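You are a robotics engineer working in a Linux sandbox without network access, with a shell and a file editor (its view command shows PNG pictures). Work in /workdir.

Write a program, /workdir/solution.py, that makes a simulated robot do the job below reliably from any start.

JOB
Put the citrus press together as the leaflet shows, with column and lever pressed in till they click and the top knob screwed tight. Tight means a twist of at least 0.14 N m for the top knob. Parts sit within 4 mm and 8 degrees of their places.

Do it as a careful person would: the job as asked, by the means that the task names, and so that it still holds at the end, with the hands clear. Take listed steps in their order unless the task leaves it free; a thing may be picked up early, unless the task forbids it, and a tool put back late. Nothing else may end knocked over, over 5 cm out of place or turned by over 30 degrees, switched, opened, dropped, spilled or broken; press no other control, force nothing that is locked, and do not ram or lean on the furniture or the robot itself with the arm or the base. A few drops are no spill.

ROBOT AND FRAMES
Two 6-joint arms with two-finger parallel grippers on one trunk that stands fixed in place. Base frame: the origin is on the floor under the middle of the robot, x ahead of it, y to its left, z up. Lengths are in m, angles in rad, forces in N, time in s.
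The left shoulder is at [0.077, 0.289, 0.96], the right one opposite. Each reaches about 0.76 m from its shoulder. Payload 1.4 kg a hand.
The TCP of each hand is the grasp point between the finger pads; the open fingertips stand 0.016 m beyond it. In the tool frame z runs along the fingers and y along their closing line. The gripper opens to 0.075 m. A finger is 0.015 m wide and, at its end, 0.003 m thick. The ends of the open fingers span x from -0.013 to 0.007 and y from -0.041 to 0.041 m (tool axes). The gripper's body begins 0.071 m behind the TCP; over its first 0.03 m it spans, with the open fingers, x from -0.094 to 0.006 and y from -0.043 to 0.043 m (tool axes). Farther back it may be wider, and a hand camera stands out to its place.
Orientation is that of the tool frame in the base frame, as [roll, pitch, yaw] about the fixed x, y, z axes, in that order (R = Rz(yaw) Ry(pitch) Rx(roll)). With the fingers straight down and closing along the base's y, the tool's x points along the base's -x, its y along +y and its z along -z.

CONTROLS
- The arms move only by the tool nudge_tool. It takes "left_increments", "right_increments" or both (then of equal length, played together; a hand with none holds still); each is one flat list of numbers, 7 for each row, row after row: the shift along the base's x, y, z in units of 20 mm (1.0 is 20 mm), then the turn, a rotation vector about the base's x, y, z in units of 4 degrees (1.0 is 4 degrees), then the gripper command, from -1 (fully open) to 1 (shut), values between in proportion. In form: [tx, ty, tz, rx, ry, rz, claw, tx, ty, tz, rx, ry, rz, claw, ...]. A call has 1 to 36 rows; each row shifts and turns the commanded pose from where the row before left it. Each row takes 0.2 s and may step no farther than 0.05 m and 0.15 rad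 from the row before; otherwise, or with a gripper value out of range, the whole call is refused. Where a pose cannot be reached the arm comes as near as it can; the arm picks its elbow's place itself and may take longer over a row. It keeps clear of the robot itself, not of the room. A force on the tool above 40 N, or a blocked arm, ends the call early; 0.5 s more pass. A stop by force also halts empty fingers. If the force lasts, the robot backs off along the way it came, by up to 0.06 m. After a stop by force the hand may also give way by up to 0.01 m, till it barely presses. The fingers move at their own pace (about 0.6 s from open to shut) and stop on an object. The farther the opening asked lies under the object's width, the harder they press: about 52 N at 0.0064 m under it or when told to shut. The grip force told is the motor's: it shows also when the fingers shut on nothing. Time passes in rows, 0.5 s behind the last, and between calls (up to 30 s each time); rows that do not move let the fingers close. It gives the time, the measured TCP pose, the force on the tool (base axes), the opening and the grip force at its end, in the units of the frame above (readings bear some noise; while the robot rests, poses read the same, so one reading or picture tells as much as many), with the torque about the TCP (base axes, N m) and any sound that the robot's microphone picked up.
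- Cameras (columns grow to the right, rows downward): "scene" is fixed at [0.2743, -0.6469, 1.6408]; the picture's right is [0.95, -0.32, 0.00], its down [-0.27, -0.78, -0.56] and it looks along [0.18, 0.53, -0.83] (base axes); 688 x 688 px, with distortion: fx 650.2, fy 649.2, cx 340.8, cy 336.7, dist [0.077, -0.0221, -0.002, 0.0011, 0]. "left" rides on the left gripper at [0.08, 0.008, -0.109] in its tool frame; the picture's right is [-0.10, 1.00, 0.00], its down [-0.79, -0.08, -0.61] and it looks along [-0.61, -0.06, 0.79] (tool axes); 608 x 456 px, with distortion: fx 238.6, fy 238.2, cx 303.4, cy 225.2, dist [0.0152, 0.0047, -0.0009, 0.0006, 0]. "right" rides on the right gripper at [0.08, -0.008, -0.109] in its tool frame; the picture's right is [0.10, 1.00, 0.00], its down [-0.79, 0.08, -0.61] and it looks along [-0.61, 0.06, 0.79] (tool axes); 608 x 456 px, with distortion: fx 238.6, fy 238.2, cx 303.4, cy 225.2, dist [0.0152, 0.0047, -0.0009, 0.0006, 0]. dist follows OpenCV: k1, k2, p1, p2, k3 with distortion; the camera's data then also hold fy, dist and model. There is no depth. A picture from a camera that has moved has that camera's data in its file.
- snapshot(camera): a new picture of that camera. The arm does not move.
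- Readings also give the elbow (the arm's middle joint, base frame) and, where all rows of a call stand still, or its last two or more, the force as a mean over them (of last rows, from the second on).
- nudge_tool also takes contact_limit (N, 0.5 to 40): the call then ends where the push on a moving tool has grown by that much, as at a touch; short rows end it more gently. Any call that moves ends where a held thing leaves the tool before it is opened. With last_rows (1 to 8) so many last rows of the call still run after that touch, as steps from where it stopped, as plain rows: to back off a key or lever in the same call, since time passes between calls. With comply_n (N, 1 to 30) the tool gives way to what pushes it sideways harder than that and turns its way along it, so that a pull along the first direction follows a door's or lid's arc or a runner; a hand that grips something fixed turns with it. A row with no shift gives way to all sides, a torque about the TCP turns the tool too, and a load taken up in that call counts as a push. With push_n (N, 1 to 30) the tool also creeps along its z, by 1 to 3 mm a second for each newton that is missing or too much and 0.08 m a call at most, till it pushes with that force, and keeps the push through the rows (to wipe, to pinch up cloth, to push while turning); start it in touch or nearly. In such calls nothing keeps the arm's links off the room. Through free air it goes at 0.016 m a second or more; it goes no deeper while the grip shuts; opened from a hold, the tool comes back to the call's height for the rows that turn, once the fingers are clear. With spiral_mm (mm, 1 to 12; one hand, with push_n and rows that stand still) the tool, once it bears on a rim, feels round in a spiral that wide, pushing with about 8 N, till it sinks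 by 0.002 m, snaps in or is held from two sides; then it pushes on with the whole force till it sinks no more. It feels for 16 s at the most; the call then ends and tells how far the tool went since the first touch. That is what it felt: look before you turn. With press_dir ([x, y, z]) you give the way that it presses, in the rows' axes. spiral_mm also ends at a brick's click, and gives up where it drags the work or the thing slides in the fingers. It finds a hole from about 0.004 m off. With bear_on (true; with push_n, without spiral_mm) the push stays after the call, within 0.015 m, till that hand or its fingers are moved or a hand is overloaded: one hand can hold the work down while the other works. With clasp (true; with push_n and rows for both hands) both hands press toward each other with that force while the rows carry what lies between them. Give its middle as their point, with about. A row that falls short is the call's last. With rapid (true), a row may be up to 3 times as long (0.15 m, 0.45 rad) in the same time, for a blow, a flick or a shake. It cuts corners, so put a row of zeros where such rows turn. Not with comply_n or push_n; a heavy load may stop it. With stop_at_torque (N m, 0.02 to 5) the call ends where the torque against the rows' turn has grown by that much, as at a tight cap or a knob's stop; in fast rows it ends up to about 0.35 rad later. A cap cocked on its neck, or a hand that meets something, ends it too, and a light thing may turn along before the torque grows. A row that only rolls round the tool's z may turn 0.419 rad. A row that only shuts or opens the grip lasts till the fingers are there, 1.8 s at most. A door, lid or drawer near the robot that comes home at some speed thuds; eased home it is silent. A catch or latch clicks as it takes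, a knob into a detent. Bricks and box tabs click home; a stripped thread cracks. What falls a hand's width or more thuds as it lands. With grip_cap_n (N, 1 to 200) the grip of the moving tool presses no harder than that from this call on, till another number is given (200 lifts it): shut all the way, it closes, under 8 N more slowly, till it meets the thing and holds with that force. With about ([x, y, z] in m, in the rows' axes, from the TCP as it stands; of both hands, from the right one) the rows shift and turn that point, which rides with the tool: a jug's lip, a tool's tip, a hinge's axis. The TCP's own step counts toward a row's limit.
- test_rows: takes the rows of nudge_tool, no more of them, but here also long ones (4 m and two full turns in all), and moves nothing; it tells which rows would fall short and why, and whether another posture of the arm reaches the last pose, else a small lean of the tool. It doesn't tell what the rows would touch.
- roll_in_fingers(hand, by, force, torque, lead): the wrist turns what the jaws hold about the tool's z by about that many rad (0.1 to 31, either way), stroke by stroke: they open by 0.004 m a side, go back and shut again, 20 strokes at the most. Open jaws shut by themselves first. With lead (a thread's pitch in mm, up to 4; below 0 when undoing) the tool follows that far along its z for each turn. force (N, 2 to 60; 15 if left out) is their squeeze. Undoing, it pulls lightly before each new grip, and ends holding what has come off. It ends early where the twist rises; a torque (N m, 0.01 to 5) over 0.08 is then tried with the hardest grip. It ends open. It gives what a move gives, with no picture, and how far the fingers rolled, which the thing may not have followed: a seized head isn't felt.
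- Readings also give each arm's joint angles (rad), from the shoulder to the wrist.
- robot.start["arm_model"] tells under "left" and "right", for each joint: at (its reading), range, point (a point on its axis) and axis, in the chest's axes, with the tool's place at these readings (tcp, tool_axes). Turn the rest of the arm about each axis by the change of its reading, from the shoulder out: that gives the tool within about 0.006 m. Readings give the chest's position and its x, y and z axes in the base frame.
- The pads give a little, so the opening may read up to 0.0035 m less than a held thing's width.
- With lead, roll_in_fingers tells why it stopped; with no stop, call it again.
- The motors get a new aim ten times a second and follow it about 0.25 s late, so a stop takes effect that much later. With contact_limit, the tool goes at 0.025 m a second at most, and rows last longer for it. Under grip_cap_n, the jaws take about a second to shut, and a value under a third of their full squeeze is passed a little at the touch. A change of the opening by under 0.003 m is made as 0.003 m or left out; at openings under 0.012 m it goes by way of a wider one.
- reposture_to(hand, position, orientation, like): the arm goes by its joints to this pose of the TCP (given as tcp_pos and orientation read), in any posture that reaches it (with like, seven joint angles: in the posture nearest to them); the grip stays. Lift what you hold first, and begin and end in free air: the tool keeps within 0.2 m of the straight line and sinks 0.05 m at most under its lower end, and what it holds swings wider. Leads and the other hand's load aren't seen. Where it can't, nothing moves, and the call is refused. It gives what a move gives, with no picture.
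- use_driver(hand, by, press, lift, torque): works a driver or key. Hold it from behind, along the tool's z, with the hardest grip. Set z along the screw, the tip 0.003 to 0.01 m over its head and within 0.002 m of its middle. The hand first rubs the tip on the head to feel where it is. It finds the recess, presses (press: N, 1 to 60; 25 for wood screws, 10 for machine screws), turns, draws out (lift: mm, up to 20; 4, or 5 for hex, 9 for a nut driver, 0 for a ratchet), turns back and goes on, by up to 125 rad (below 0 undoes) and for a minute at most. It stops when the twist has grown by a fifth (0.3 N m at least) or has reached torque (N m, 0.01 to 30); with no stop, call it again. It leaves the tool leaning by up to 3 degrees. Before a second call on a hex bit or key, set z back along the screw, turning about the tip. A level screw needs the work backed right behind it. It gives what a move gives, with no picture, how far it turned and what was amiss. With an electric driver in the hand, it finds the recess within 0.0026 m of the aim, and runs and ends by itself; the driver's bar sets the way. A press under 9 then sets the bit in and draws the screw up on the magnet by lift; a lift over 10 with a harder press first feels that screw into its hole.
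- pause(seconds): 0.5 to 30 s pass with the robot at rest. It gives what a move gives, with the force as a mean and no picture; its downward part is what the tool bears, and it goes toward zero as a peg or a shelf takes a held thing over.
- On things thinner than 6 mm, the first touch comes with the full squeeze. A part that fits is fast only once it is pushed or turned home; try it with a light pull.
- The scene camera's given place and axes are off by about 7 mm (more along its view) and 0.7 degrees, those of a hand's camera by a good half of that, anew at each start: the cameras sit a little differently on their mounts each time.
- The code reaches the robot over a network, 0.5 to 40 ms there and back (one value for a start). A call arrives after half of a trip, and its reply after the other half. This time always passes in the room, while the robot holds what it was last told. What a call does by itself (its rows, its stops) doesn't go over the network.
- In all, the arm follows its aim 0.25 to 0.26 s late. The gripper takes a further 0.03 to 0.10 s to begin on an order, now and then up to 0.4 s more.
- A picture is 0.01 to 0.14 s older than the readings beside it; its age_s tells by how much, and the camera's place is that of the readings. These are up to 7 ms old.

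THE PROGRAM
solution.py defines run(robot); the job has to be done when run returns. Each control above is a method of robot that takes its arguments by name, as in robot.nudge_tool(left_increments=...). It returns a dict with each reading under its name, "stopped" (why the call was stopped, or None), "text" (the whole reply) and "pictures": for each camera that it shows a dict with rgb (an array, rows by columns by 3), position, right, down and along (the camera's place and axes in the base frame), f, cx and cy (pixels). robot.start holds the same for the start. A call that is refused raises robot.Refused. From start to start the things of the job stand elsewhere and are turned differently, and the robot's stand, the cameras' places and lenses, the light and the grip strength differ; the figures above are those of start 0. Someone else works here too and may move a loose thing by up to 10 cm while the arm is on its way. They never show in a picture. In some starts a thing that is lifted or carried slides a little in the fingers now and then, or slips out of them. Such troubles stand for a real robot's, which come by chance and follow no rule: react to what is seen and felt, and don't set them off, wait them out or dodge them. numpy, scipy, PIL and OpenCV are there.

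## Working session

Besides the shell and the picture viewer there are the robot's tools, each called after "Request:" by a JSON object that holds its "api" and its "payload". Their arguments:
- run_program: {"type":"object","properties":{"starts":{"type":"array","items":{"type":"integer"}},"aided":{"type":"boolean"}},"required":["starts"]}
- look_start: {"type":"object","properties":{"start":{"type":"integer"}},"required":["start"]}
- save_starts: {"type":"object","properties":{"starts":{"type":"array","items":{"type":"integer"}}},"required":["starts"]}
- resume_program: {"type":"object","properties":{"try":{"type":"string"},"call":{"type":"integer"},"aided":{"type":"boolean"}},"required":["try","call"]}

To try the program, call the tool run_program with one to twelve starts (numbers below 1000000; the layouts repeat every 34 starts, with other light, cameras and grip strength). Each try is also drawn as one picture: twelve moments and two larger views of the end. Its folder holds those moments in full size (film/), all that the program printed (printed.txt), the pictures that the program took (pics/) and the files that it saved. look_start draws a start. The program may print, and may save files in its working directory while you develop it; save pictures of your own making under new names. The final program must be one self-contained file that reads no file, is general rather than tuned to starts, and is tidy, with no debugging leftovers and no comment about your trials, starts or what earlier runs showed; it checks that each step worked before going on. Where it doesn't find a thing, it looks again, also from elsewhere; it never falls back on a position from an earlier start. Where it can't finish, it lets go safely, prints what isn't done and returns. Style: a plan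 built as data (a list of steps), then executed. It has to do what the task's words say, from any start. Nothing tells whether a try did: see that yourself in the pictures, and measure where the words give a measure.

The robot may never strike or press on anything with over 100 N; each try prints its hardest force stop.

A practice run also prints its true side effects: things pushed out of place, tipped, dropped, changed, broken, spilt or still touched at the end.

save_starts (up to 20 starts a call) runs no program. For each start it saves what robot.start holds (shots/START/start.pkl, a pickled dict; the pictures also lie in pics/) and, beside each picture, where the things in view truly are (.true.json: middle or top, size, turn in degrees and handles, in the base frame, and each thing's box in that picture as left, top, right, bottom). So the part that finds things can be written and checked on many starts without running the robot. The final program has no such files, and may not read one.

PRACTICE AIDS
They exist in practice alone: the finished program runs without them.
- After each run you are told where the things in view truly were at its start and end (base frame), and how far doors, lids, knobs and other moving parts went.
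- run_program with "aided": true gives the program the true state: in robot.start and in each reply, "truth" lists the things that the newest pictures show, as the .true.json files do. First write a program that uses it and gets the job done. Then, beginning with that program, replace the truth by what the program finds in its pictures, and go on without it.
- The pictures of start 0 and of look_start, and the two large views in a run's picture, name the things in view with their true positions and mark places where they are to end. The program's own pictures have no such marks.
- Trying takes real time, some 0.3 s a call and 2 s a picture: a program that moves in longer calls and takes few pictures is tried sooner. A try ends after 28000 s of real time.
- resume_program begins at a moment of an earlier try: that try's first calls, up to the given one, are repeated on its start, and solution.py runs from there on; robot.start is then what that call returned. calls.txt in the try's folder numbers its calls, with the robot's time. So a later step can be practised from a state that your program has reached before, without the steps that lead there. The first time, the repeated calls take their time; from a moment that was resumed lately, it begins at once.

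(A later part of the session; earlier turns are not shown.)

```bash
cd /workdir; cat src/c_hand.py src/d_arm.py src/e_parts.py
```

```text
# ---------------------------------------------------------------- the gripper as the cameras see it

def finger_loft(side, carries_slide, opening=0.0):
    """One finger in the tool frame; its sections are z, inner y, outer y and rear x."""
    root = [(-67.5, 5.2, 22.8, -85), (-48.9, 3.7, 22.8, -75)] if carries_slide else [
        (-60.5, 5.2, 25, -85), (-52.3, 5.1, 24.9, -75)]
    rings = []
    for z, inner, outer, rear in root + [(-30, 1.63, 15.35, -45.3), (-10.6, 0.53, 7.28, -28.9), (16, -0.36, 2.6, -5.2)]:
        ring = np.array([(6.8, inner, z), (6.8, outer, z), (rear, outer if z < -55 else inner + 2.6, z), (rear, inner, z)])
        rings.append(((ring + (0, opening / 2, 0)) * [1, side, 1])[::side])
    return capped(rings)


@lru_cache(None)
def gripper_meshes(hand, opening):
    """The fingers at an opening in mm, and the rest of the gripper."""
    side = 1 if hand == "left" else -1
    blocks = [(8, 19.9, -1.4, side * (opening / 2 - 14.9), -75.5, -62.4), (40, 40.2, -41.2, 2.9 * side, -110, -68.9),
              (48, 48, -46, 0, -105, -72)]
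    return (Mesh(*(finger_loft(s, s == side, opening) for s in (-1, 1))),
            Mesh(*(capped([oblong(hx, hy, 0, z, x, y, facets=1) for z in heights]) for hx, hy, x, y, *heights in blocks)))


# ---------------------------------------------------------------- the arms' geometry

SHOULDER = {"left": np.array([0.06, 0.3, 0.96]), "right": np.array([0.06, -0.3, 0.96])}
UPPER_ARM, FOREARM, FOREARM_BEND, WRIST = 0.264, np.hypot(0.245, 0.06), np.arctan2(0.245, 0.06), 0.074
FLANGE = np.array([0.044, 0.0, 0.1663])
JOINT_LOW = np.array([-2.0, -1.2, 0.4, -1.536, -1.536, -2.059])
JOINT_HIGH = np.array([2.0, 2.059, 3.054, 1.536, 1.536, 2.059])
LENS = np.array([0.08, 0.0, -0.109])
FULL_OPEN = 0.075


def turning(axis, angle):
    c, s = np.cos(angle), np.sin(angle)
    out = np.zeros(np.shape(angle) + (3, 3))
    i, j = (axis + 1) % 3, (axis + 2) % 3
    out[..., axis, axis], out[..., i, i], out[..., j, j], out[..., j, i], out[..., i, j] = 1, c, c, s, -s
    return out


def skeleton(hand, q):
    """For joint angles of any batch shape: the places of shoulder, elbow and wrist joints, two link axes and the tool."""
    q = np.moveaxis(np.asarray(q, float), -1, 0)
    swing = turning(2, q[0])
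    fore = q[1] + q[2] - np.pi / 2
    pitched = swing @ turning(1, fore + q[3])

    def leaning(angle):
        return swing[..., 0] * np.sin(angle)[..., None] + UP * np.cos(angle)[..., None]

    shoulder = SHOULDER[hand] + 0.02 * swing[..., 0]
    elbow = shoulder + UPPER_ARM * leaning(q[1])
    wrist = elbow + FOREARM * leaning(fore + FOREARM_BEND)
    knuckle = wrist + WRIST * pitched[..., 0]
    tool = np.zeros(q.shape[1:] + (4, 4))
    tool[..., :3, :3] = pitched @ turning(2, q[4]) @ turning(0, q[5]) @ turning(1, np.pi / 2)
    tool[..., :3, 3], tool[..., 3, 3] = knuckle + tool[..., :3, :3] @ FLANGE, 1
    return shoulder, elbow, wrist, knuckle, leaning(fore), pitched[..., 2], tool


def forward(hand, q):
    return skeleton(hand, q)[-1]


def backward(hand, tool):
    """The joint angles for tool poses of any batch shape; NaN where the arm is too short."""
    axes = tool[..., :3, :3]
    x, y, z = np.moveaxis(tool[..., :3, 3] - axes @ FLANGE - SHOULDER[hand], -1, 0)
    swing = np.arctan2(y, x)
    local = turning(2, -swing) @ axes
    yaw = np.arcsin(np.clip(local[..., 1, 2], -1, 1))
    pitch = np.arctan2(-local[..., 2, 2], local[..., 0, 2])
    roll = np.arctan2(local[..., 1, 0], local[..., 1, 1])
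    out, up = np.hypot(x, y) - 0.02 - WRIST * np.cos(pitch), z + WRIST * np.sin(pitch)
    cosine = (out * out + up * up - UPPER_ARM ** 2 - FOREARM ** 2) / (2 * UPPER_ARM * FOREARM)
    bend = np.arccos(np.where(abs(cosine) <= 1, cosine, np.nan))
    lift = np.arctan2(out, up) - np.arctan2(FOREARM * np.sin(bend), UPPER_ARM + FOREARM * np.cos(bend))
    elbow = bend - FOREARM_BEND + np.pi / 2
    return np.stack([swing, lift, elbow, wrap(pitch - lift - elbow + np.pi / 2), yaw, roll], -1)


def leeway(q):
    """How far the tightest joint is from its stop; negative where the pose can't be taken."""
    return np.nan_to_num(np.minimum(q - JOINT_LOW, JOINT_HIGH - q).min(-1), nan=-1.0)


def jacobian(hand, q):
    tools = forward(hand, q + np.vstack([np.zeros(6), np.eye(6) * 1e-5]))
    return np.array([twist_between(tools[0], T) for T in tools[1:]]).T / 1e-5


def aimed(azimuth, tilt):
    """Tool axes with the fingers down, leaning out by the tilt toward the azimuth; the camera is on the near side."""
    return turning(2, azimuth) @ turning(1, -np.asarray(tilt)) * [-1, 1, -1]


def placed(tool, points):
    """Points given in the tool frame, for tool poses of any batch shape."""
    return points @ np.swapaxes(tool[..., :3, :3], -1, -2) + tool[..., None, :3, 3]


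def link_balls(hand, q):
    """Balls that cover the links from the shoulder to the gripper's motor: centres and radii."""
    shoulder, elbow, wrist, knuckle, fore, yaw_axis, tool = skeleton(hand, q)
    crook = elbow + 0.055 * fore
    balls = [(shoulder + (elbow - shoulder) * u, 0.045) for u in np.linspace(0, 1, 7)]
    balls += [(crook + (wrist - crook) * u, 0.04) for u in np.linspace(0, 1, 7)]
    balls += [(knuckle + yaw_axis * d, 0.039) for d in (0.0, 0.035, 0.07)] + [((wrist + knuckle) / 2 + yaw_axis * 0.035, 0.042)]
    balls += [(knuckle + tool[..., :3, 2] * d, 0.037) for d in (0.025, 0.05)]
    return np.stack([c for c, _ in balls], -2), np.array([r for _, r in balls])


def holding_torques(hand, q, load):
    """What gravity asks of the joints, with a load in kg at the fingers."""
    shoulder, elbow, wrist, knuckle, _, yaw_axis, tool = skeleton(hand, q)
    pitch_axis = turning(2, q[..., 0])[..., 1]
    masses = [(1.3, (shoulder + elbow) / 2), (1.0, (elbow + wrist) / 2), (0.5, (wrist + knuckle) / 2),
              (0.9, knuckle + 0.056 * tool[..., :3, 2]), (load, tool[..., :3, 3])]
    torques = [sum(m * (np.cross(at - joint, -9.81 * UP) * axis).sum(-1) for m, at in masses[i:]) for i, (joint, axis)
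               in enumerate([(shoulder, pitch_axis), (elbow, pitch_axis), (wrist, pitch_axis), (knuckle, yaw_axis)])]
    return np.stack([0 * torques[0], *torques, 0 * torques[0]], -1)


def nominal_mount(hand):
    side = 1 if hand == "left" else -1
    along = unit(np.array([-0.6093, -0.0598 * side, 0.7907]))
    down = unit(np.cross(along, (-0.0976 * side, 0.9952, 0)))
    return pose(LENS + (0, 0.008 * side, 0), np.c_[np.cross(down, along), down, along])


def finger_outline(z):
    """At a depth along the fingers (mm): the rear edge's x, and how far the inner and outer faces stand off."""
    depths = (-67, -52, -30, -11, 16)
    return (np.interp(z, depths, values) for values in
            ((-88, -71, -47, -27.6, -5.4), (5.2, 4.5, 2.3, 0.5, 0), (25, 24.6, 15.3, 7.3, 2.6)))


def finger_points(depths):
    points = []
    for z in depths:
        rear, inner, outer = finger_outline(z)
        for u in np.linspace(0, 1, 4 if z > 8 else 6 if z > -8 else 8):
            points += [(6.8 + u * (rear - 6.8), y, z) for y in (inner, outer + u * (inner + 2.6 - outer))]
    return np.array(points) * MM


@lru_cache(None)
def gripper_balls(opening, fine):
    """Points on the fingers, the gripper's body and its camera in the tool frame, and a radius for each."""
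    finger = finger_points((16, 12.5, 9, 5, 1, -3, -8, -13, -19, -26, -34, -43, -54, -66) if fine else (16, 2, -25, -60))
    finger = (finger if fine else finger[np.r_[0:2, 6:10, 18:22, 34:38, 50:52]]) + (0, opening / 2, 0)
    wide = max(0.043, opening / 2 + 0.025)
    body = [(x, y, -0.071) for x in np.linspace(-0.094, 0.006, 11 if fine else 3) for y in np.linspace(-0.043, 0.043, 11 if fine else 7)]
    body += [(x, y, z) for x in (-0.094, -0.044, 0.006) for y in (-wide, -0.02, 0, 0.02, wide) for z in (-0.075, -0.101)[:1 + fine]]
    mount = nominal_mount("left")
    camera = carry(mount, list(itertools.product((-0.011, 0.011), (-0.011, 0.011), (-0.025, -0.003))))
    camera = np.vstack([camera, camera * (1, -1, 1)])
    bar = [(x, 0, -0.124) for x in np.linspace(0, 0.085, 7)]
    points = np.vstack([finger, finger * (1, -1, 1), body, camera, bar])
    return points, np.r_[np.zeros(len(points) - 23), np.full(16, 0.003), np.full(7, 0.009)]


# ---------------------------------------------------------------- the parts (in mm; z up as mounted, y from cup to column)

class Pinch:
    """Two opposite faces to take a part by: the closing line's turn about z, their middle, distance and extent."""

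    def __init__(self, width, heights, across=0.0, at=(0, 0), turn=0.0, cost=0.0):
        self.width, self.heights, self.across, self.cost = width * MM, heights, across, cost
        self.frame = shift(at[0] * MM, at[1] * MM) @ rot_z(turn * DEG - np.pi / 2)

    def grasps(self, part):
        """Tool poses in the part's frame, and for each a cost that grows as the hold gets weaker."""
        low, high = self.heights
        patch = np.array([(x, z) for x in np.linspace(-self.across, self.across, 1 + int(self.across))
                          for z in np.linspace(low, high, 1 + int((high - low) / 1.5))])
        spots = np.array([(x, z) for x in np.arange(-self.across - 14, self.across + 14.1, 2)
                          for z in np.arange(low - 10, high + 14.1, max(2, (high - low) / 20))])
        weight_at = carry(inv(self.frame), part.balance)[[0, 2]] / MM
        pulls = [(0, 0)] + [(k * np.cos(a), k * np.sin(a)) for a in np.arange(8) * np.pi / 4 for k in (0.02, 0.12)]
        tools, costs = [], []
        for azimuth, tilt in itertools.product((0, np.pi), np.arange(-180, 180, 5) * DEG):
            axes = aimed(azimuth, tilt)
            x, z = np.moveaxis((patch - spots[:, None]) @ axes[::2, ::2], 2, 0)
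            touch = (z < 14) & (z > -11) & (x < 5.3) & (x > next(finger_outline(z)) + 2)
            count = touch.sum(1) + 1e-9
            middle = touch @ patch / count[:, None]
            spread = np.sqrt(np.maximum(touch @ (patch ** 2).sum(1) / count - (middle ** 2).sum(1), 1e-6))
            cost = (2 + 0.15 * part.mass * np.linalg.norm(middle - weight_at, axis=1)) / spread + self.cost
            fit = np.flatnonzero((spread > 1.6) & (cost < 3))
            poses = np.tile(pose(axes=axes), (len(fit), 1, 1))
            poses[:, ::2, 3] = spots[fit] * MM
            poses = self.frame @ poses
            free = np.ones(len(fit), bool)
            for extra, margin in ((0.012, 0.002), (0.005, 0.0002)):
                balls, _ = gripper_balls(round(self.width + extra, 4), True)
                free[free] = part.solid.distance(placed(poses[free], balls)).min(1, initial=1) > margin
            if free.any():
                best = np.unique((cost[fit][free, None] + spots[fit][free] @ np.transpose(pulls)).argmin(0))
                tools.append(poses[free][best])
                costs.append(cost[fit][free][best])
        return np.vstack(tools), np.concatenate(costs)


UPRIGHT, LYING = np.eye(4), rot_y(-np.pi / 2)


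class Part:
    def __init__(self, name, lofts, seat=None, pinches=(), turns=1, mass=0.05, balance=None, rests=(UPRIGHT,),
                 drawn=None, **looks):
        self.name, self.lofts, self.pinches, self.turns, self.mass = name, lofts, pinches, turns, mass
        self.mesh = Mesh(*(drawn or lofts), **looks)
        self.seat = seat and shift(*np.array(seat) * MM)
        self.balance = self.mesh.centre if balance is None else np.array(balance) * MM
        self.alike = np.array([rot_z(k * 2 * np.pi / turns) for k in range(turns)])
        self.rests = [shift(z=-carry(rest, self.mesh.points)[:, 2].min()) @ rest for rest in rests]

    @cached_property
    def solid(self):
        return Solid(self.lofts, cell=max(1.0, self.mesh.radius / 0.08 if self.mesh.radius > 0.11 else 0))

    @cached_property
    def hull(self):
        """Points about 8 mm apart over the part's surface."""
        shell = np.argwhere(abs(self.solid.grid) < 0.7 * self.solid.cell) * self.solid.cell + self.solid.low
        return shell[np.unique(np.round(shell / 0.008), axis=0, return_index=True)[1]]

    @cached_property
    def grasps(self):
        tools, costs = zip(*(pinch.grasps(self) for pinch in self.pinches))
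        widths = np.repeat([pinch.width for pinch in self.pinches], [len(c) for c in costs])
        return np.vstack(tools), np.concatenate(costs), widths


def base_lofts():
    plate = [ring * np.c_[1 - 0.00136 * (ring[:, 1] + 55), np.ones((len(ring), 2))]
             for ring in bevelled(59.9, 95, 30.4, 0, 17.9, 2.8, y=-55, facets=6, foot=6.4)]
    return [capped(plate), sleeve(20.3, 10.5, 0.8, 17.91, 45, 2.2, foot=0),
            lathe([(30.2, 17.91), (33, 17.91), (33, 22), (30.2, 22), (30.2, 17.91)], y=-80)]


def ring_lofts():
    return [sleeve(19, 10.5, 3, 0, 27, 3), lathe([(34.2, 0), (40.9, 0), (40.9, 19.7), (34.2, 19.7), (34.2, 0)], y=-80),
            capped(bevelled(7.8, 14, 1, 0.1, 20.7, 1, y=-29, foot=0))]


def head_lofts():
    dome = [(0, 0), (35, 0), (35, 11), (28.2, 22.5), (23.2, 32.8), (13.9, 39), (0, 41)]
    hub = [(0, 11.9), (10.7, 11.9), (10.7, 33.9), (5.7, 33.9), (5.7, 13), (0, 13)]
    return [sleeve(20, 10.5, 2, 0, 45, 3.2), capped(bevelled(7.9, 17.6, 2, 14.7, 35.4, 2, y=-32.6)), lathe(dome, y=-80),
            lathe(hub, x=38, facets=24), capped(bevelled(15.5, 10.9, 1, 0.2, 11.9, 1, x=33.5))]


def column_lofts():
    sections = ((8, 0), (10, 3), (10, 112), (9.78, 114), (9.78, 180), (10, 182), (10, 201), (8.1, 204))
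    return [capped([oblong(half, half, 0, z, facets=1) for half, z in sections]),
            lathe([(0, 204.01), (3.7, 204.01), (3.7, 216), (0, 216)], facets=16)]


def leaflet_lofts():
    return [capped([oblong(210, 96.5, 0, 0, facets=1), oblong(210, 1, 0, 265, y=40, facets=1)])]


PARTS = {part.name: part for part in [
    Part("base", base_lofts(), (0, 0, 0), [Pinch(40.6, (24, 42), 17, turn=turn) for turn in (0, 90)], mass=0),
    Part("column", column_lofts(), (0, 0, 18), [Pinch(20, (70, 135), 9), Pinch(20, (20, 190), 9, cost=0.5)],
         turns=4, mass=0.23, rests=[LYING], grain=4, fold=0.9),
    Part("cup", [lathe([(0, 0), (27.9, 0), (27.8, 52), (27, 52), (27, 1.6), (0, 1.6)])], (0, -80, 18),
         [Pinch(56, (16, 51))], turns=24),
    Part("spacer", [sleeve(15, 10.5, 2, 0, 40, 2)], (0, 0, 45), [Pinch(30, (2, 38), 12.5)], turns=4),
    Part("ring arm", ring_lofts(), (0, 0, 85),
         [Pinch(38, (3, 24), 16)] + [Pinch(7, (2, 19), at=(37.5 * np.sin(a * DEG), -80 - 37.5 * np.cos(a * DEG)),
                                           turn=a + 90, cost=0.4) for a in (-120, -90, -45, 0, 45, 90, 120)],
         mass=0.25, balance=(0, -40, 11)),
    Part("funnel", [lathe([(13.8, 0), (14.4, 0), (14.4, 7.9), (32.6, 15.7), (39.4, 27), (39.4, 42), (38.4, 42), (38.4, 29.3),
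                           (31.9, 29.3), (31.9, 16.7), (13.8, 8.3), (13.8, 0)])], (0, -80, 87),
         [Pinch(2, (31, 42), at=(38.9, 0))], turns=24),
    Part("strainer", [lathe([(0, 0), (35.5, 0), (35.5, 2.5), (25, 2.5), (24.6, 13), (21.5, 25), (11.7, 36), (0, 42)])],
         (0, -80, 117), [Pinch(49, (4, 17))], turns=24),
    Part("spring", [lathe([(15.5, 0), (18, 0), (18, 48), (15.5, 48), (15.5, 0)])], (0, 0, 112), [Pinch(36, (2, 46))], turns=24,
         drawn=[wire(16.65, 0.85, *coil) for coil in ((6.5, 2.2, 47.2), (1, 1.21, 1.21), (1, 46.79, 46.79))]),
    Part("head", head_lofts(), (0, 0, 160),
         [Pinch(40, (3, 42), 17, turn=turn) for turn in (0, 90)] + [Pinch(16, (16, 33), 14, at=(0, -35))],
         mass=0.35, balance=(4, -40, 20)),
    Part("buffer", [sleeve(17.1, 10.5, 3.4, 0, 16, 3)], (0, 0, 205), [Pinch(34, (2.5, 13.5), 13.5)], turns=4),
    Part("knob", [lathe([(4.3, 0), (11.9, 0), (11.9, 8.5), (18.3, 8.5), (18.3, 20.4), (15.5, 24), (0, 24), (0, 14), (4.3, 14),
                         (4.3, 0)])], (0, 0, 222), [Pinch(36, (9, 21))], turns=24),
    Part("lever", [lathe([(0, 0), (4.6, 0), (4.6, 69.7), (9.1, 69.7), (10.9, 74.3), (10.9, 136), (7.4, 142), (0, 142)], facets=24)],
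         (38, 0, 173), [Pinch(21.8, (75, 120)), Pinch(9.6, (40, 68), cost=0.3)], turns=36, mass=0.1, rests=[LYING]),
    Part("leaflet", leaflet_lofts()),
]}
```

```bash
cd /workdir; cat src/f_belief.py src/g_room.py src/g_ways.py
```

```text
# ---------------------------------------------------------------- what the robot believes

class ArmModel:
    """Where the tool truly is for given joint readings: joint offsets, sag, and offsets of shoulder and tool."""

    OFFSET, SAG, FOOT, TOOL, WANDER = (slice(6 * k, 6 * k + 6) for k in range(5))
    EXPECTED = np.r_[np.zeros(6), 0, 0.001, 0.0006, 0.007, 0.007, 0, np.zeros(18)]
    DOUBT = np.r_[np.array([1, 1.2, 1.2, 3, 2.5, 3]) * DEG, 1e-6, 0.001, 0.001, 0.003, 0.004, 1e-6,
                  np.array([7, 7, 7]) * MM, np.array([0.5, 0.5, 0.5]) * DEG,
                  np.array([1, 1, 1]) * MM, np.array([0.25, 0.25, 0.25]) * DEG,
                  np.array([0.6, 0.6, 0.6]) * MM, np.array([0.16, 0.16, 0.16]) * DEG]

    def __init__(self, hand):
        self.hand, self.errors, self.load, self.q = hand, self.EXPECTED.copy(), 0.0, None

    def ends(self):
        foot = shift(*SHOULDER[self.hand])
        return nudged(foot, self.errors[self.FOOT]) @ inv(foot), nudged(np.eye(4), self.errors[self.TOOL] + self.errors[self.WANDER])

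    def bent(self, q):
        return self.errors[self.OFFSET] + self.errors[self.SAG] * holding_torques(self.hand, q, self.load)

    def tool(self, q):
        foot, tip = self.ends()
        return foot @ forward(self.hand, q + self.bent(q)) @ tip

    def joints(self, tool):
        foot, tip = self.ends()
        q = backward(self.hand, inv(foot) @ tool @ inv(tip))
        return q - self.bent(q - self.errors[self.OFFSET])

    def slopes(self):
        """How the tool's twist depends on the errors, in the present posture."""
        tool, joints = self.tool(self.q), jacobian(self.hand, self.q + self.bent(self.q))
        axes = np.kron(np.eye(2), tool[:3, :3])
        return np.hstack([joints, joints * holding_torques(self.hand, self.q, self.load),
                          lever_arm(tool[:3, 3] - SHOULDER[self.hand]), axes, axes])


class Belief:
    """One Kalman filter over the arms' errors and the poses of cameras and parts, each relative to what carries it."""

    def __init__(self):
        self.arms = {hand: ArmModel(hand) for hand in HANDS}
        self.index = {hand: slice(30 * k, 30 * k + 30) for k, hand in enumerate(HANDS)}
        names = ["left camera", "right camera", "scene camera", *PARTS]
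        self.index.update({name: slice(60 + 6 * k, 66 + 6 * k) for k, name in enumerate(names)})
        self.doubt = np.diag(np.r_[ArmModel.DOUBT, ArmModel.DOUBT, np.ones(6 * len(names))] ** 2)
        self.local, self.carrier = {}, {}

    def put(self, name, local, doubt, carrier=None):
        at = self.index[name]
        self.doubt[at], self.doubt[:, at] = 0, 0
        self.doubt[at, at] = doubt
        self.local[name], self.carrier[name] = local, carrier

    def forget(self, name):
        self.local.pop(name, None)
        self.carrier.pop(name, None)

    def loosen(self, name, doubt):
        """Admit that the thing may have shifted; the doubt is given in the base's axes."""
        axes = np.kron(np.eye(2), self.pose(self.carrier[name])[:3, :3])
        self.doubt[self.index[name], self.index[name]] += axes.T @ doubt @ axes

    def parts(self, carrier="any"):
        return [name for name in self.local if name in PARTS and carrier in ("any", self.carrier[name])]

    def pose(self, name):
        if name is None:
            return np.eye(4)
        if name in HANDS:
            return self.arms[name].tool(self.arms[name].q)
        return self.pose(self.carrier[name]) @ self.local[name]

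    def slopes(self, name, point):
        """How the twist of the thing about the point depends on the filter's state."""
        out = np.zeros((6, len(self.doubt)))
        while name is not None:
            own = (self.arms[name].slopes() if name in HANDS else
                   np.kron(np.eye(2), self.pose(self.carrier[name])[:3, :3]))
            out[:, self.index[name]] = lever_arm(point - self.pose(name)[:3, 3]) @ own
            name = self.carrier.get(name)
        return out

    def between(self, name, other, point=None):
        """Slopes and doubt of the thing's twist as seen from the other."""
        point = self.pose(name)[:3, 3] if point is None else point
        slopes = self.slopes(name, point) - self.slopes(other, point)
        return slopes, slopes @ self.doubt @ slopes.T + spread_of(0.01, 0.002)

    def hand_over(self, name, carrier):
        """From now on the thing rides on the carrier (None: the table)."""
        slopes, _ = self.between(name, carrier)
        change = np.eye(len(self.doubt))
        change[self.index[name]] = np.kron(np.eye(2), self.pose(carrier)[:3, :3].T) @ slopes
        self.doubt = change @ self.doubt @ change.T
        self.local[name], self.carrier[name] = inv(self.pose(carrier)) @ self.pose(name), carrier

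    def moved(self, hand, q):
        arm = self.arms[hand]
        kept = 1.0 if arm.q is None else np.exp(-np.linalg.norm(q - arm.q) / 1.2)
        at = np.arange(len(self.doubt))[self.index[hand]][arm.WANDER]
        self.doubt[at] *= kept
        self.doubt[:, at] *= kept
        self.doubt[at, at] += (1 - kept ** 2) * arm.DOUBT[arm.WANDER] ** 2
        arm.errors[arm.WANDER] *= kept
        arm.q = q

    def learn(self, slopes, doubt, twist, left):
        """Take in that a twist of the given doubt has turned out as told, with so much doubt left."""
        gain = self.doubt @ slopes.T @ np.linalg.inv(doubt)
        self.doubt = self.doubt - gain @ (doubt - left) @ gain.T
        self.doubt = (self.doubt + self.doubt.T) / 2
        step = gain @ twist
        for hand, arm in self.arms.items():
            arm.errors += step[self.index[hand]]
        for name in self.local:
            self.local[name] = nudged(self.local[name], step[self.index[name]])

    def pin(self, name, other, T, noise):
        """Take in that the thing stands at T, in the base frame, to within the noise."""
        slopes, doubt = self.between(name, other)
        gain = doubt @ np.linalg.inv(doubt + noise)
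        self.learn(slopes, doubt, gain @ twist_between(self.pose(name), T), doubt - gain @ doubt)

    def sight(self, view, name, need=0.33):
        """Fit one part in a picture and, if it is there, learn from it."""
        view.pose = self.pose(view.camera + " camera")
        covers = [(PARTS[other].mesh, self.pose(other)) for other in self.parts() if other != name]
        slopes, doubt = self.between(name, view.camera + " camera")
        fit = Fit(view, PARTS[name].mesh, self.pose(name), doubt, covers)
        fit.good = fit.support > need and fit.surprise < 5.5
        if fit.good:
            self.learn(slopes, doubt, fit.twist, fit.left)
        return fit


# ---------------------------------------------------------------- free space

SLAB = np.array([(-0.13, -0.45, 0.838), (0.154, 0.45, 0.896)])
MAST = np.array([(-0.09, -0.04, 0.89), (0.0, 0.04, 1.9)])
WORK_SPACE = np.array([(-0.4, -0.9, TABLE_TOP), (0.95, 0.9, 2.0)])
NEXT_TABLE = np.array([(0.1, 0.58, 0.0), (1.5, 1.5, 1.02)])
TRUNK = Mesh(*(capped([oblong(*(box[1] - box[0])[:2] / 2 / MM + 6, 0, z / MM, *box.mean(0)[:2] / MM, facets=1)
                       for z in np.linspace(*box[:, 2], 5)]) for box in (SLAB, MAST)))


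def box_distance(box, points):
    return np.linalg.norm(np.maximum(np.maximum(box[0] - points, points - box[1]), 0), axis=-1)


def arm_balls(belief, hand, opening, loaded=True):
    """Coarse balls over a whole arm, and what it holds."""
    arm = belief.arms[hand]
    centres, radii = link_balls(hand, arm.q + arm.bent(arm.q))
    wide = opening / 2
    own = [(-0.003, s * wide, 0.002, 0.017) for s in (-1, 1)] + [(-0.018, s * (wide + 0.004), -0.028, 0.028) for s in (-1, 1)]
    own += [(x, y, -0.072, 0.037) for x in (-0.02, -0.068) for y in (-0.028, 0.028)]
    own += [(0.089, 0, -0.121, 0.022), (0.055, 0, -0.124, 0.014), (0.025, 0, -0.124, 0.014)]
    centres, radii = [centres, carry(belief.pose(hand), np.array(own)[:, :3])], [radii, np.array(own)[:, 3]]
    for name in belief.parts(hand) if loaded else ():
        points = PARTS[name].hull[::6]
        centres.append(carry(belief.pose(name), points))
        radii.append(np.full(len(points), 0.012))
    return np.vstack(centres), np.concatenate(radii)


class Room:
    """Everything that one arm has to keep clear of."""

    def __init__(self, belief, hand, ignore=(), other_arm=None):
        self.arm, self.other_arm = belief.arms[hand], other_arm
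        self.things = [(PARTS[name], belief.pose(name)) for name in belief.parts()
                       if name not in ignore and belief.carrier[name] not in HANDS]
        self.load = [carry(belief.local[name], PARTS[name].hull) for name in belief.parts(hand) if name not in ignore]

    def to_things(self, points, radii=0.0, horizon=0.05):
        radii = np.broadcast_to(radii, points.shape[:-1])
        out = np.full(radii.shape, horizon)
        for part, T in self.things:
            centre = carry(T, part.mesh.centre)
            near = abs(points[..., 1] - centre[1]) < part.mesh.radius + horizon + radii
            near[near] = abs(points[near] - centre).max(-1) < part.mesh.radius + horizon + radii[near]
            out[near] = np.minimum(out[near], part.solid.distance(carry(inv(T), points[near])) - radii[near])
        return out.min(-1)

    def to_walls(self, points, radii):
        inside = np.minimum(points - WORK_SPACE[0], WORK_SPACE[1] - points).min(-1)
        return (np.minimum(inside, box_distance(NEXT_TABLE, points)) - radii).min(-1)

    def to_robot(self, points, radii):
        out = (np.minimum(box_distance(SLAB, points), box_distance(MAST, points)) - radii).min(-1)
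        return out if self.other_arm is None else np.minimum(out, self.to_balls(points, radii, *self.other_arm) - 0.02)

    @staticmethod
    def to_balls(points, radii, centres, sizes):
        squares = ((points ** 2).sum(-1)[..., None] + (centres ** 2).sum(-1)[..., None, :]
                   - 2 * points @ np.swapaxes(centres, -1, -2))
        return ((np.sqrt(np.maximum(squares, 0)) - sizes).min(-1) - radii).min(-1)

    def clearance(self, q, opening, fine=False):
        """The least distance of the arm, and its load, from anything, for joint angles of any batch shape."""
        hand, tool = self.arm.hand, self.arm.tool(q)
        links, sizes = link_balls(hand, q + self.arm.bent(q))
        rough, slack = gripper_balls(round(opening, 3), False)
        points, radii = gripper_balls(round(opening, 3), fine)
        points = np.vstack([points, *self.load])
        radii = np.r_[radii, np.zeros(len(points) - len(radii)), sizes[3:] + 0.006]
        points = np.concatenate([placed(tool, points), links[..., 3:, :]], -2)
        outline = np.concatenate([placed(tool, np.vstack([rough, *(load[::3] for load in self.load)])), links[..., 3:, :]], -2)
        widths = np.r_[slack, np.zeros(outline.shape[-2] - len(slack) - len(sizes[3:])), sizes[3:]]
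        as_read = placed(forward(hand, q), rough[:-23])
        foot = np.broadcast_to(SHOULDER[hand] - 0.035 * UP, links[..., :1, :].shape)
        return np.min([self.to_things(points, radii), self.to_walls(points, radii), self.to_robot(outline, widths),
                       box_distance(SLAB, as_read).min(-1) - 0.004,
                       self.to_balls(placed(tool, rough), slack, np.concatenate([foot, links[..., :6, :]], -2), 0.047)], 0)

    def route(self, start, goal, opening, margin=0.022):
        """Joint postures from start to goal whose straight joins are free; None if there is no way."""
        ends = np.array([start, goal])
        at_ends = np.minimum(self.clearance(ends, opening), margin) - 0.004
        tips = self.arm.tool(ends)[:, :3, 3]
        weights = np.array([0.5, 0.5, 0.35, 0.25, 0.22, 0.12])

        def free(a, b):
            q = np.linspace(a, b, 2 + int(abs(b - a) @ weights / 0.015))
            tip = self.arm.tool(q)[:, :3, 3]
            wanted = np.minimum(margin, (at_ends + 0.25 * np.linalg.norm(tip[:, None] - tips, axis=2)).min(1))
            return bool((self.clearance(q, opening) > wanted).all())

        def shortened(path):
            short = [0]
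            while short[-1] < len(path) - 1:
                short.append(next(k for k in range(len(path) - 1, short[-1], -1)
                                  if k == short[-1] + 1 or free(path[short[-1]], path[k])))
            return [path[k] for k in short]

        if free(start, goal):
            return [start, goal]
        chance = np.random.default_rng(1)
        trees = [[[start]], [[goal]]]
        for attempt in range(700):
            grown, other = trees[attempt % 2], trees[1 - attempt % 2]
            width = min(0.15 + attempt / 250, 1.0)
            lifted = start + chance.uniform() * (goal - start) - np.array([0, 0.8, 0.3, 0, 0, 0]) * width * chance.uniform()
            aim = np.clip(lifted + width * chance.normal(size=6), JOINT_LOW + 0.06, JOINT_HIGH - 0.06)
            stem = min(grown, key=lambda path: abs(aim - path[-1]) @ weights)
            aim = stem[-1] + (aim - stem[-1]) * min(1, chance.choice((0.06, 0.15, 0.4)) / (abs(aim - stem[-1]) @ weights))
            if free(stem[-1], aim):
                grown.append(stem + [aim])
                for twig in sorted(other, key=lambda path: abs(aim - path[-1]) @ weights + 0.03 * len(path))[:2]:
                    if free(aim, twig[-1]):
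                        path = grown[-1] + twig[::-1]
                        return shortened(path[::-1] if attempt % 2 else path)
        return None


# ---------------------------------------------------------------- choosing grasps

PICK_RISE, PICK_GAP, DROP_GAP = 0.06, 0.014, 0.010


def jaw_gap(width, extra):
    return min(FULL_OPEN, width + extra)


def raised(T, height):
    return shift(z=height) @ T


class Access:
    """What it costs one hand to go straight down to a part with each of some grasps, for each of some poses of the part."""

    def __init__(self, room, grasps, widths, poses, rise, extra, spare=0.06):
        self.room, self.grasps, self.widths, self.poses, self.extra = room, grasps, widths, poses, extra
        self.heights = np.linspace(0, rise, 3 + int(rise / 0.04))
        self.tools = poses[None] @ grasps[:, None]
        self.cost = np.full(self.tools.shape[:2], np.inf)
        self.stage = np.zeros(self.cost.shape, int)
        points, radii = gripper_balls(0.03, False)
        able = self.tools[..., 2, 2] < 0.1
        able[able] = (self.tools[able][:, 2, :3] @ points.T + self.tools[able][:, 2, 3:] - radii).min(1) > TABLE_TOP
        q = self.postures(self.tools[able], self.heights[[0, len(self.heights) // 2, -1]])
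        room_left = leeway(q).min(1)
        awkward = 3 * np.maximum(0.35 - room_left, 0) + 0.1 * np.nan_to_num(q[:, 0, 4:] ** 2).sum(1)
        self.cost[able] = np.where(room_left > spare, awkward, np.inf)

    def postures(self, tools, heights):
        return self.room.arm.joints(tools[:, None] + heights[:, None, None] * np.outer(np.eye(4)[2], np.eye(4)[3]))

    def firm_up(self, rows, columns):
        """Take these entries one stage further: a rough look at the lowest pose first, then a close one along the way."""
        stages = np.where(np.isfinite(self.cost[rows, columns]), self.stage[rows, columns], 2)
        stages[(stages == 1) & (np.cumsum(stages == 1) > 40)] = 2
        for width, fine in itertools.product(np.unique(self.widths[rows]), (0, 1)):
            chosen = (self.widths[rows] == width) & (stages == fine)
            at = rows[chosen], columns[chosen]
            if chosen.any():
                q = self.postures(self.tools[at], self.heights if fine else self.heights[:1])
                clear = self.room.clearance(q, jaw_gap(width, self.extra), bool(fine)).min(1)
                price = 2 * np.maximum(1 - clear / 0.014, 0) ** 2 if fine else 0
                self.cost[at] += np.where(clear > 0.002, price, np.inf)
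                self.stage[at] += 1


def cheapest_grasps(price, accesses, count=1):
    """The grasps with the least total cost over the accesses, fully checked, as rows and their totals."""
    for _ in range(80):
        total = price + sum(access.cost.min(1) for access in accesses)
        rows = np.argsort(total)[:400]
        rows = rows[np.isfinite(total[rows])]
        checked = np.ones(len(rows), bool)
        for access in accesses:
            checked &= access.stage[rows, access.cost[rows].argmin(1)] == 2
        if checked[:count].all():
            break
        for access in accesses:
            access.firm_up(rows, access.cost[rows].argmin(1))
    return rows[checked][:count], total[rows[checked][:count]]


@dataclass
class Leg:
    """One carry. The grasp is the tool's pose in the part's frame turned by `variant`, and so is the goal."""
    hand: str
    grasp: np.ndarray
    width: float
    variant: np.ndarray
    goal: np.ndarray
    cost: float
    final: bool


class Ways:
    """The ways to get one part to its seat: at once, or by way of a free spot on the table."""

    def __init__(self, belief, name, seat, rise, area, held=None):
        self.part, self.seat, self.area = PARTS[name], seat, area
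        self.rooms = {hand: Room(belief, hand, [name]) for hand in HANDS}
        self.rise, self.held, self.lies = rise, held, belief.pose(name)
        grasps, self.price, widths = self.part.grasps
        self.sinks = {hand: Access(room, grasps, widths, seat @ self.part.alike, rise, DROP_GAP) for hand, room in self.rooms.items()}
        self.sources = {hand: Access(room, grasps, widths, self.lies @ self.part.alike, PICK_RISE, PICK_GAP)
                        for hand, room in self.rooms.items() if not held}
        self.in_hand = held and inv(belief.local[name] @ held.variant)

    def best(self):
        direct = self.direct()
        if direct and direct.cost < 4:
            return direct
        legs = [leg for leg in (direct, self.by_table()) if leg]
        return min(legs, key=lambda leg: leg.cost, default=None)

    def leg(self, hand, row, goal, cost, final):
        if self.held:
            return Leg(hand, self.in_hand, self.held.width, self.held.variant, goal, cost, final)
        source = self.sources[hand]
        return Leg(hand, source.grasps[row], source.widths[row], self.part.alike[source.cost[row].argmin()], goal, cost, final)

    def held_access(self, poses, rise, spare):
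        return Access(self.rooms[self.held.hand], self.in_hand[None], np.array([self.held.width]), poses, rise, DROP_GAP, spare)

    def direct(self):
        legs = []
        for hand in [self.held.hand] if self.held else HANDS:
            sink = self.held_access(self.seat @ self.part.alike, self.rise, 0.02) if self.held else self.sinks[hand]
            found = cheapest_grasps(np.zeros(1), [sink]) if self.held else cheapest_grasps(self.price, [self.sources[hand], sink])
            legs += [self.leg(hand, row, sink.poses[sink.cost[row].argmin()], cost, True) for row, cost in zip(*found)]
        return min(legs, key=lambda leg: leg.cost, default=None)

    def spots(self, count=260):
        """Poses in which the part can rest clear of all else, each in several like variants, and a cost for each."""
        chance = np.random.default_rng(2)
        low, high = self.area.min(0), self.area.max(0)
        rest = self.part.rests[0]
        outline = carry(rest, self.part.hull[::3])
        middle = shift(*-carry(rest, self.part.balance)[:2])
        spots, costs = [], []
        for _ in range(12 * count):
            spot = shift(*chance.uniform(low, high), TABLE_TOP) @ rot_z(chance.uniform(-np.pi, np.pi)) @ middle
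            points = carry(spot, outline)
            if all(cv2.pointPolygonTest(self.area, tuple(p), False) > 0 for p in points[::5, :2]):
                free = self.rooms["left"].to_things(points)
                if free > 0.02:
                    spots.append(spot @ rest)
                    costs.append(25 * (0.05 - free))
            if len(spots) == count:
                break
        variants = self.part.alike[::max(1, self.part.turns // (4 if abs(rest[2, 2]) < 0.9 else 12))]
        return np.reshape(spots, (-1, 1, 4, 4)) @ variants, np.array(costs)

    def by_table(self):
        spots, crowding = self.spots()
        if not len(spots):
            return None
        poses = spots.reshape(-1, 4, 4)

        def onward(hand, end, rise, extra):
            rows, price = cheapest_grasps(self.price, [end], 120)
            return hand, rows, price, Access(self.rooms[hand], end.grasps[rows], end.widths[rows], poses, rise, extra)

        firsts = ([(self.held.hand, [0], np.zeros(1), self.held_access(poses, 0.04, 0.06))] if self.held else
                  [onward(hand, self.sources[hand], 0.04, DROP_GAP) for hand in HANDS])
        seconds = [onward(hand, self.sinks[hand], PICK_RISE, PICK_GAP) for hand in HANDS]
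        sides = [[option for option in side if len(option[1])] for side in (firsts, seconds)]
        if not all(sides):
            return None
        for _ in range(60):
            tables = [np.vstack([price[:, None] + access.cost for _, _, price, access in side]) for side in sides]
            tables = [table.reshape(len(table), len(spots), -1) for table in tables]
            total = crowding + sum(table.min((0, 2)) for table in tables)
            ranked = np.argsort(total)[:60]
            ranked = ranked[np.isfinite(total[ranked])]
            if not len(ranked):
                return None
            sure, chosen = True, []
            for side, table in zip(sides, tables):
                lines, variant = np.divmod(table[:, ranked].transpose(1, 0, 2).reshape(len(ranked), -1).argmin(1), spots.shape[1])
                columns = ranked * spots.shape[1] + variant
                for hand, rows, _, access in side:
                    mine = (lines >= 0) & (lines < len(rows))
                    if mine[0]:
                        sure &= access.stage[lines[0], columns[0]] == 2
                        chosen.append((hand, rows[lines[0]], poses[columns[0]]))
                    access.firm_up(lines[mine], columns[mine])
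                    lines = lines - len(rows)
            if sure:
                return self.leg(*chosen[0], total[ranked[0]] + 1, False)
        return None
```

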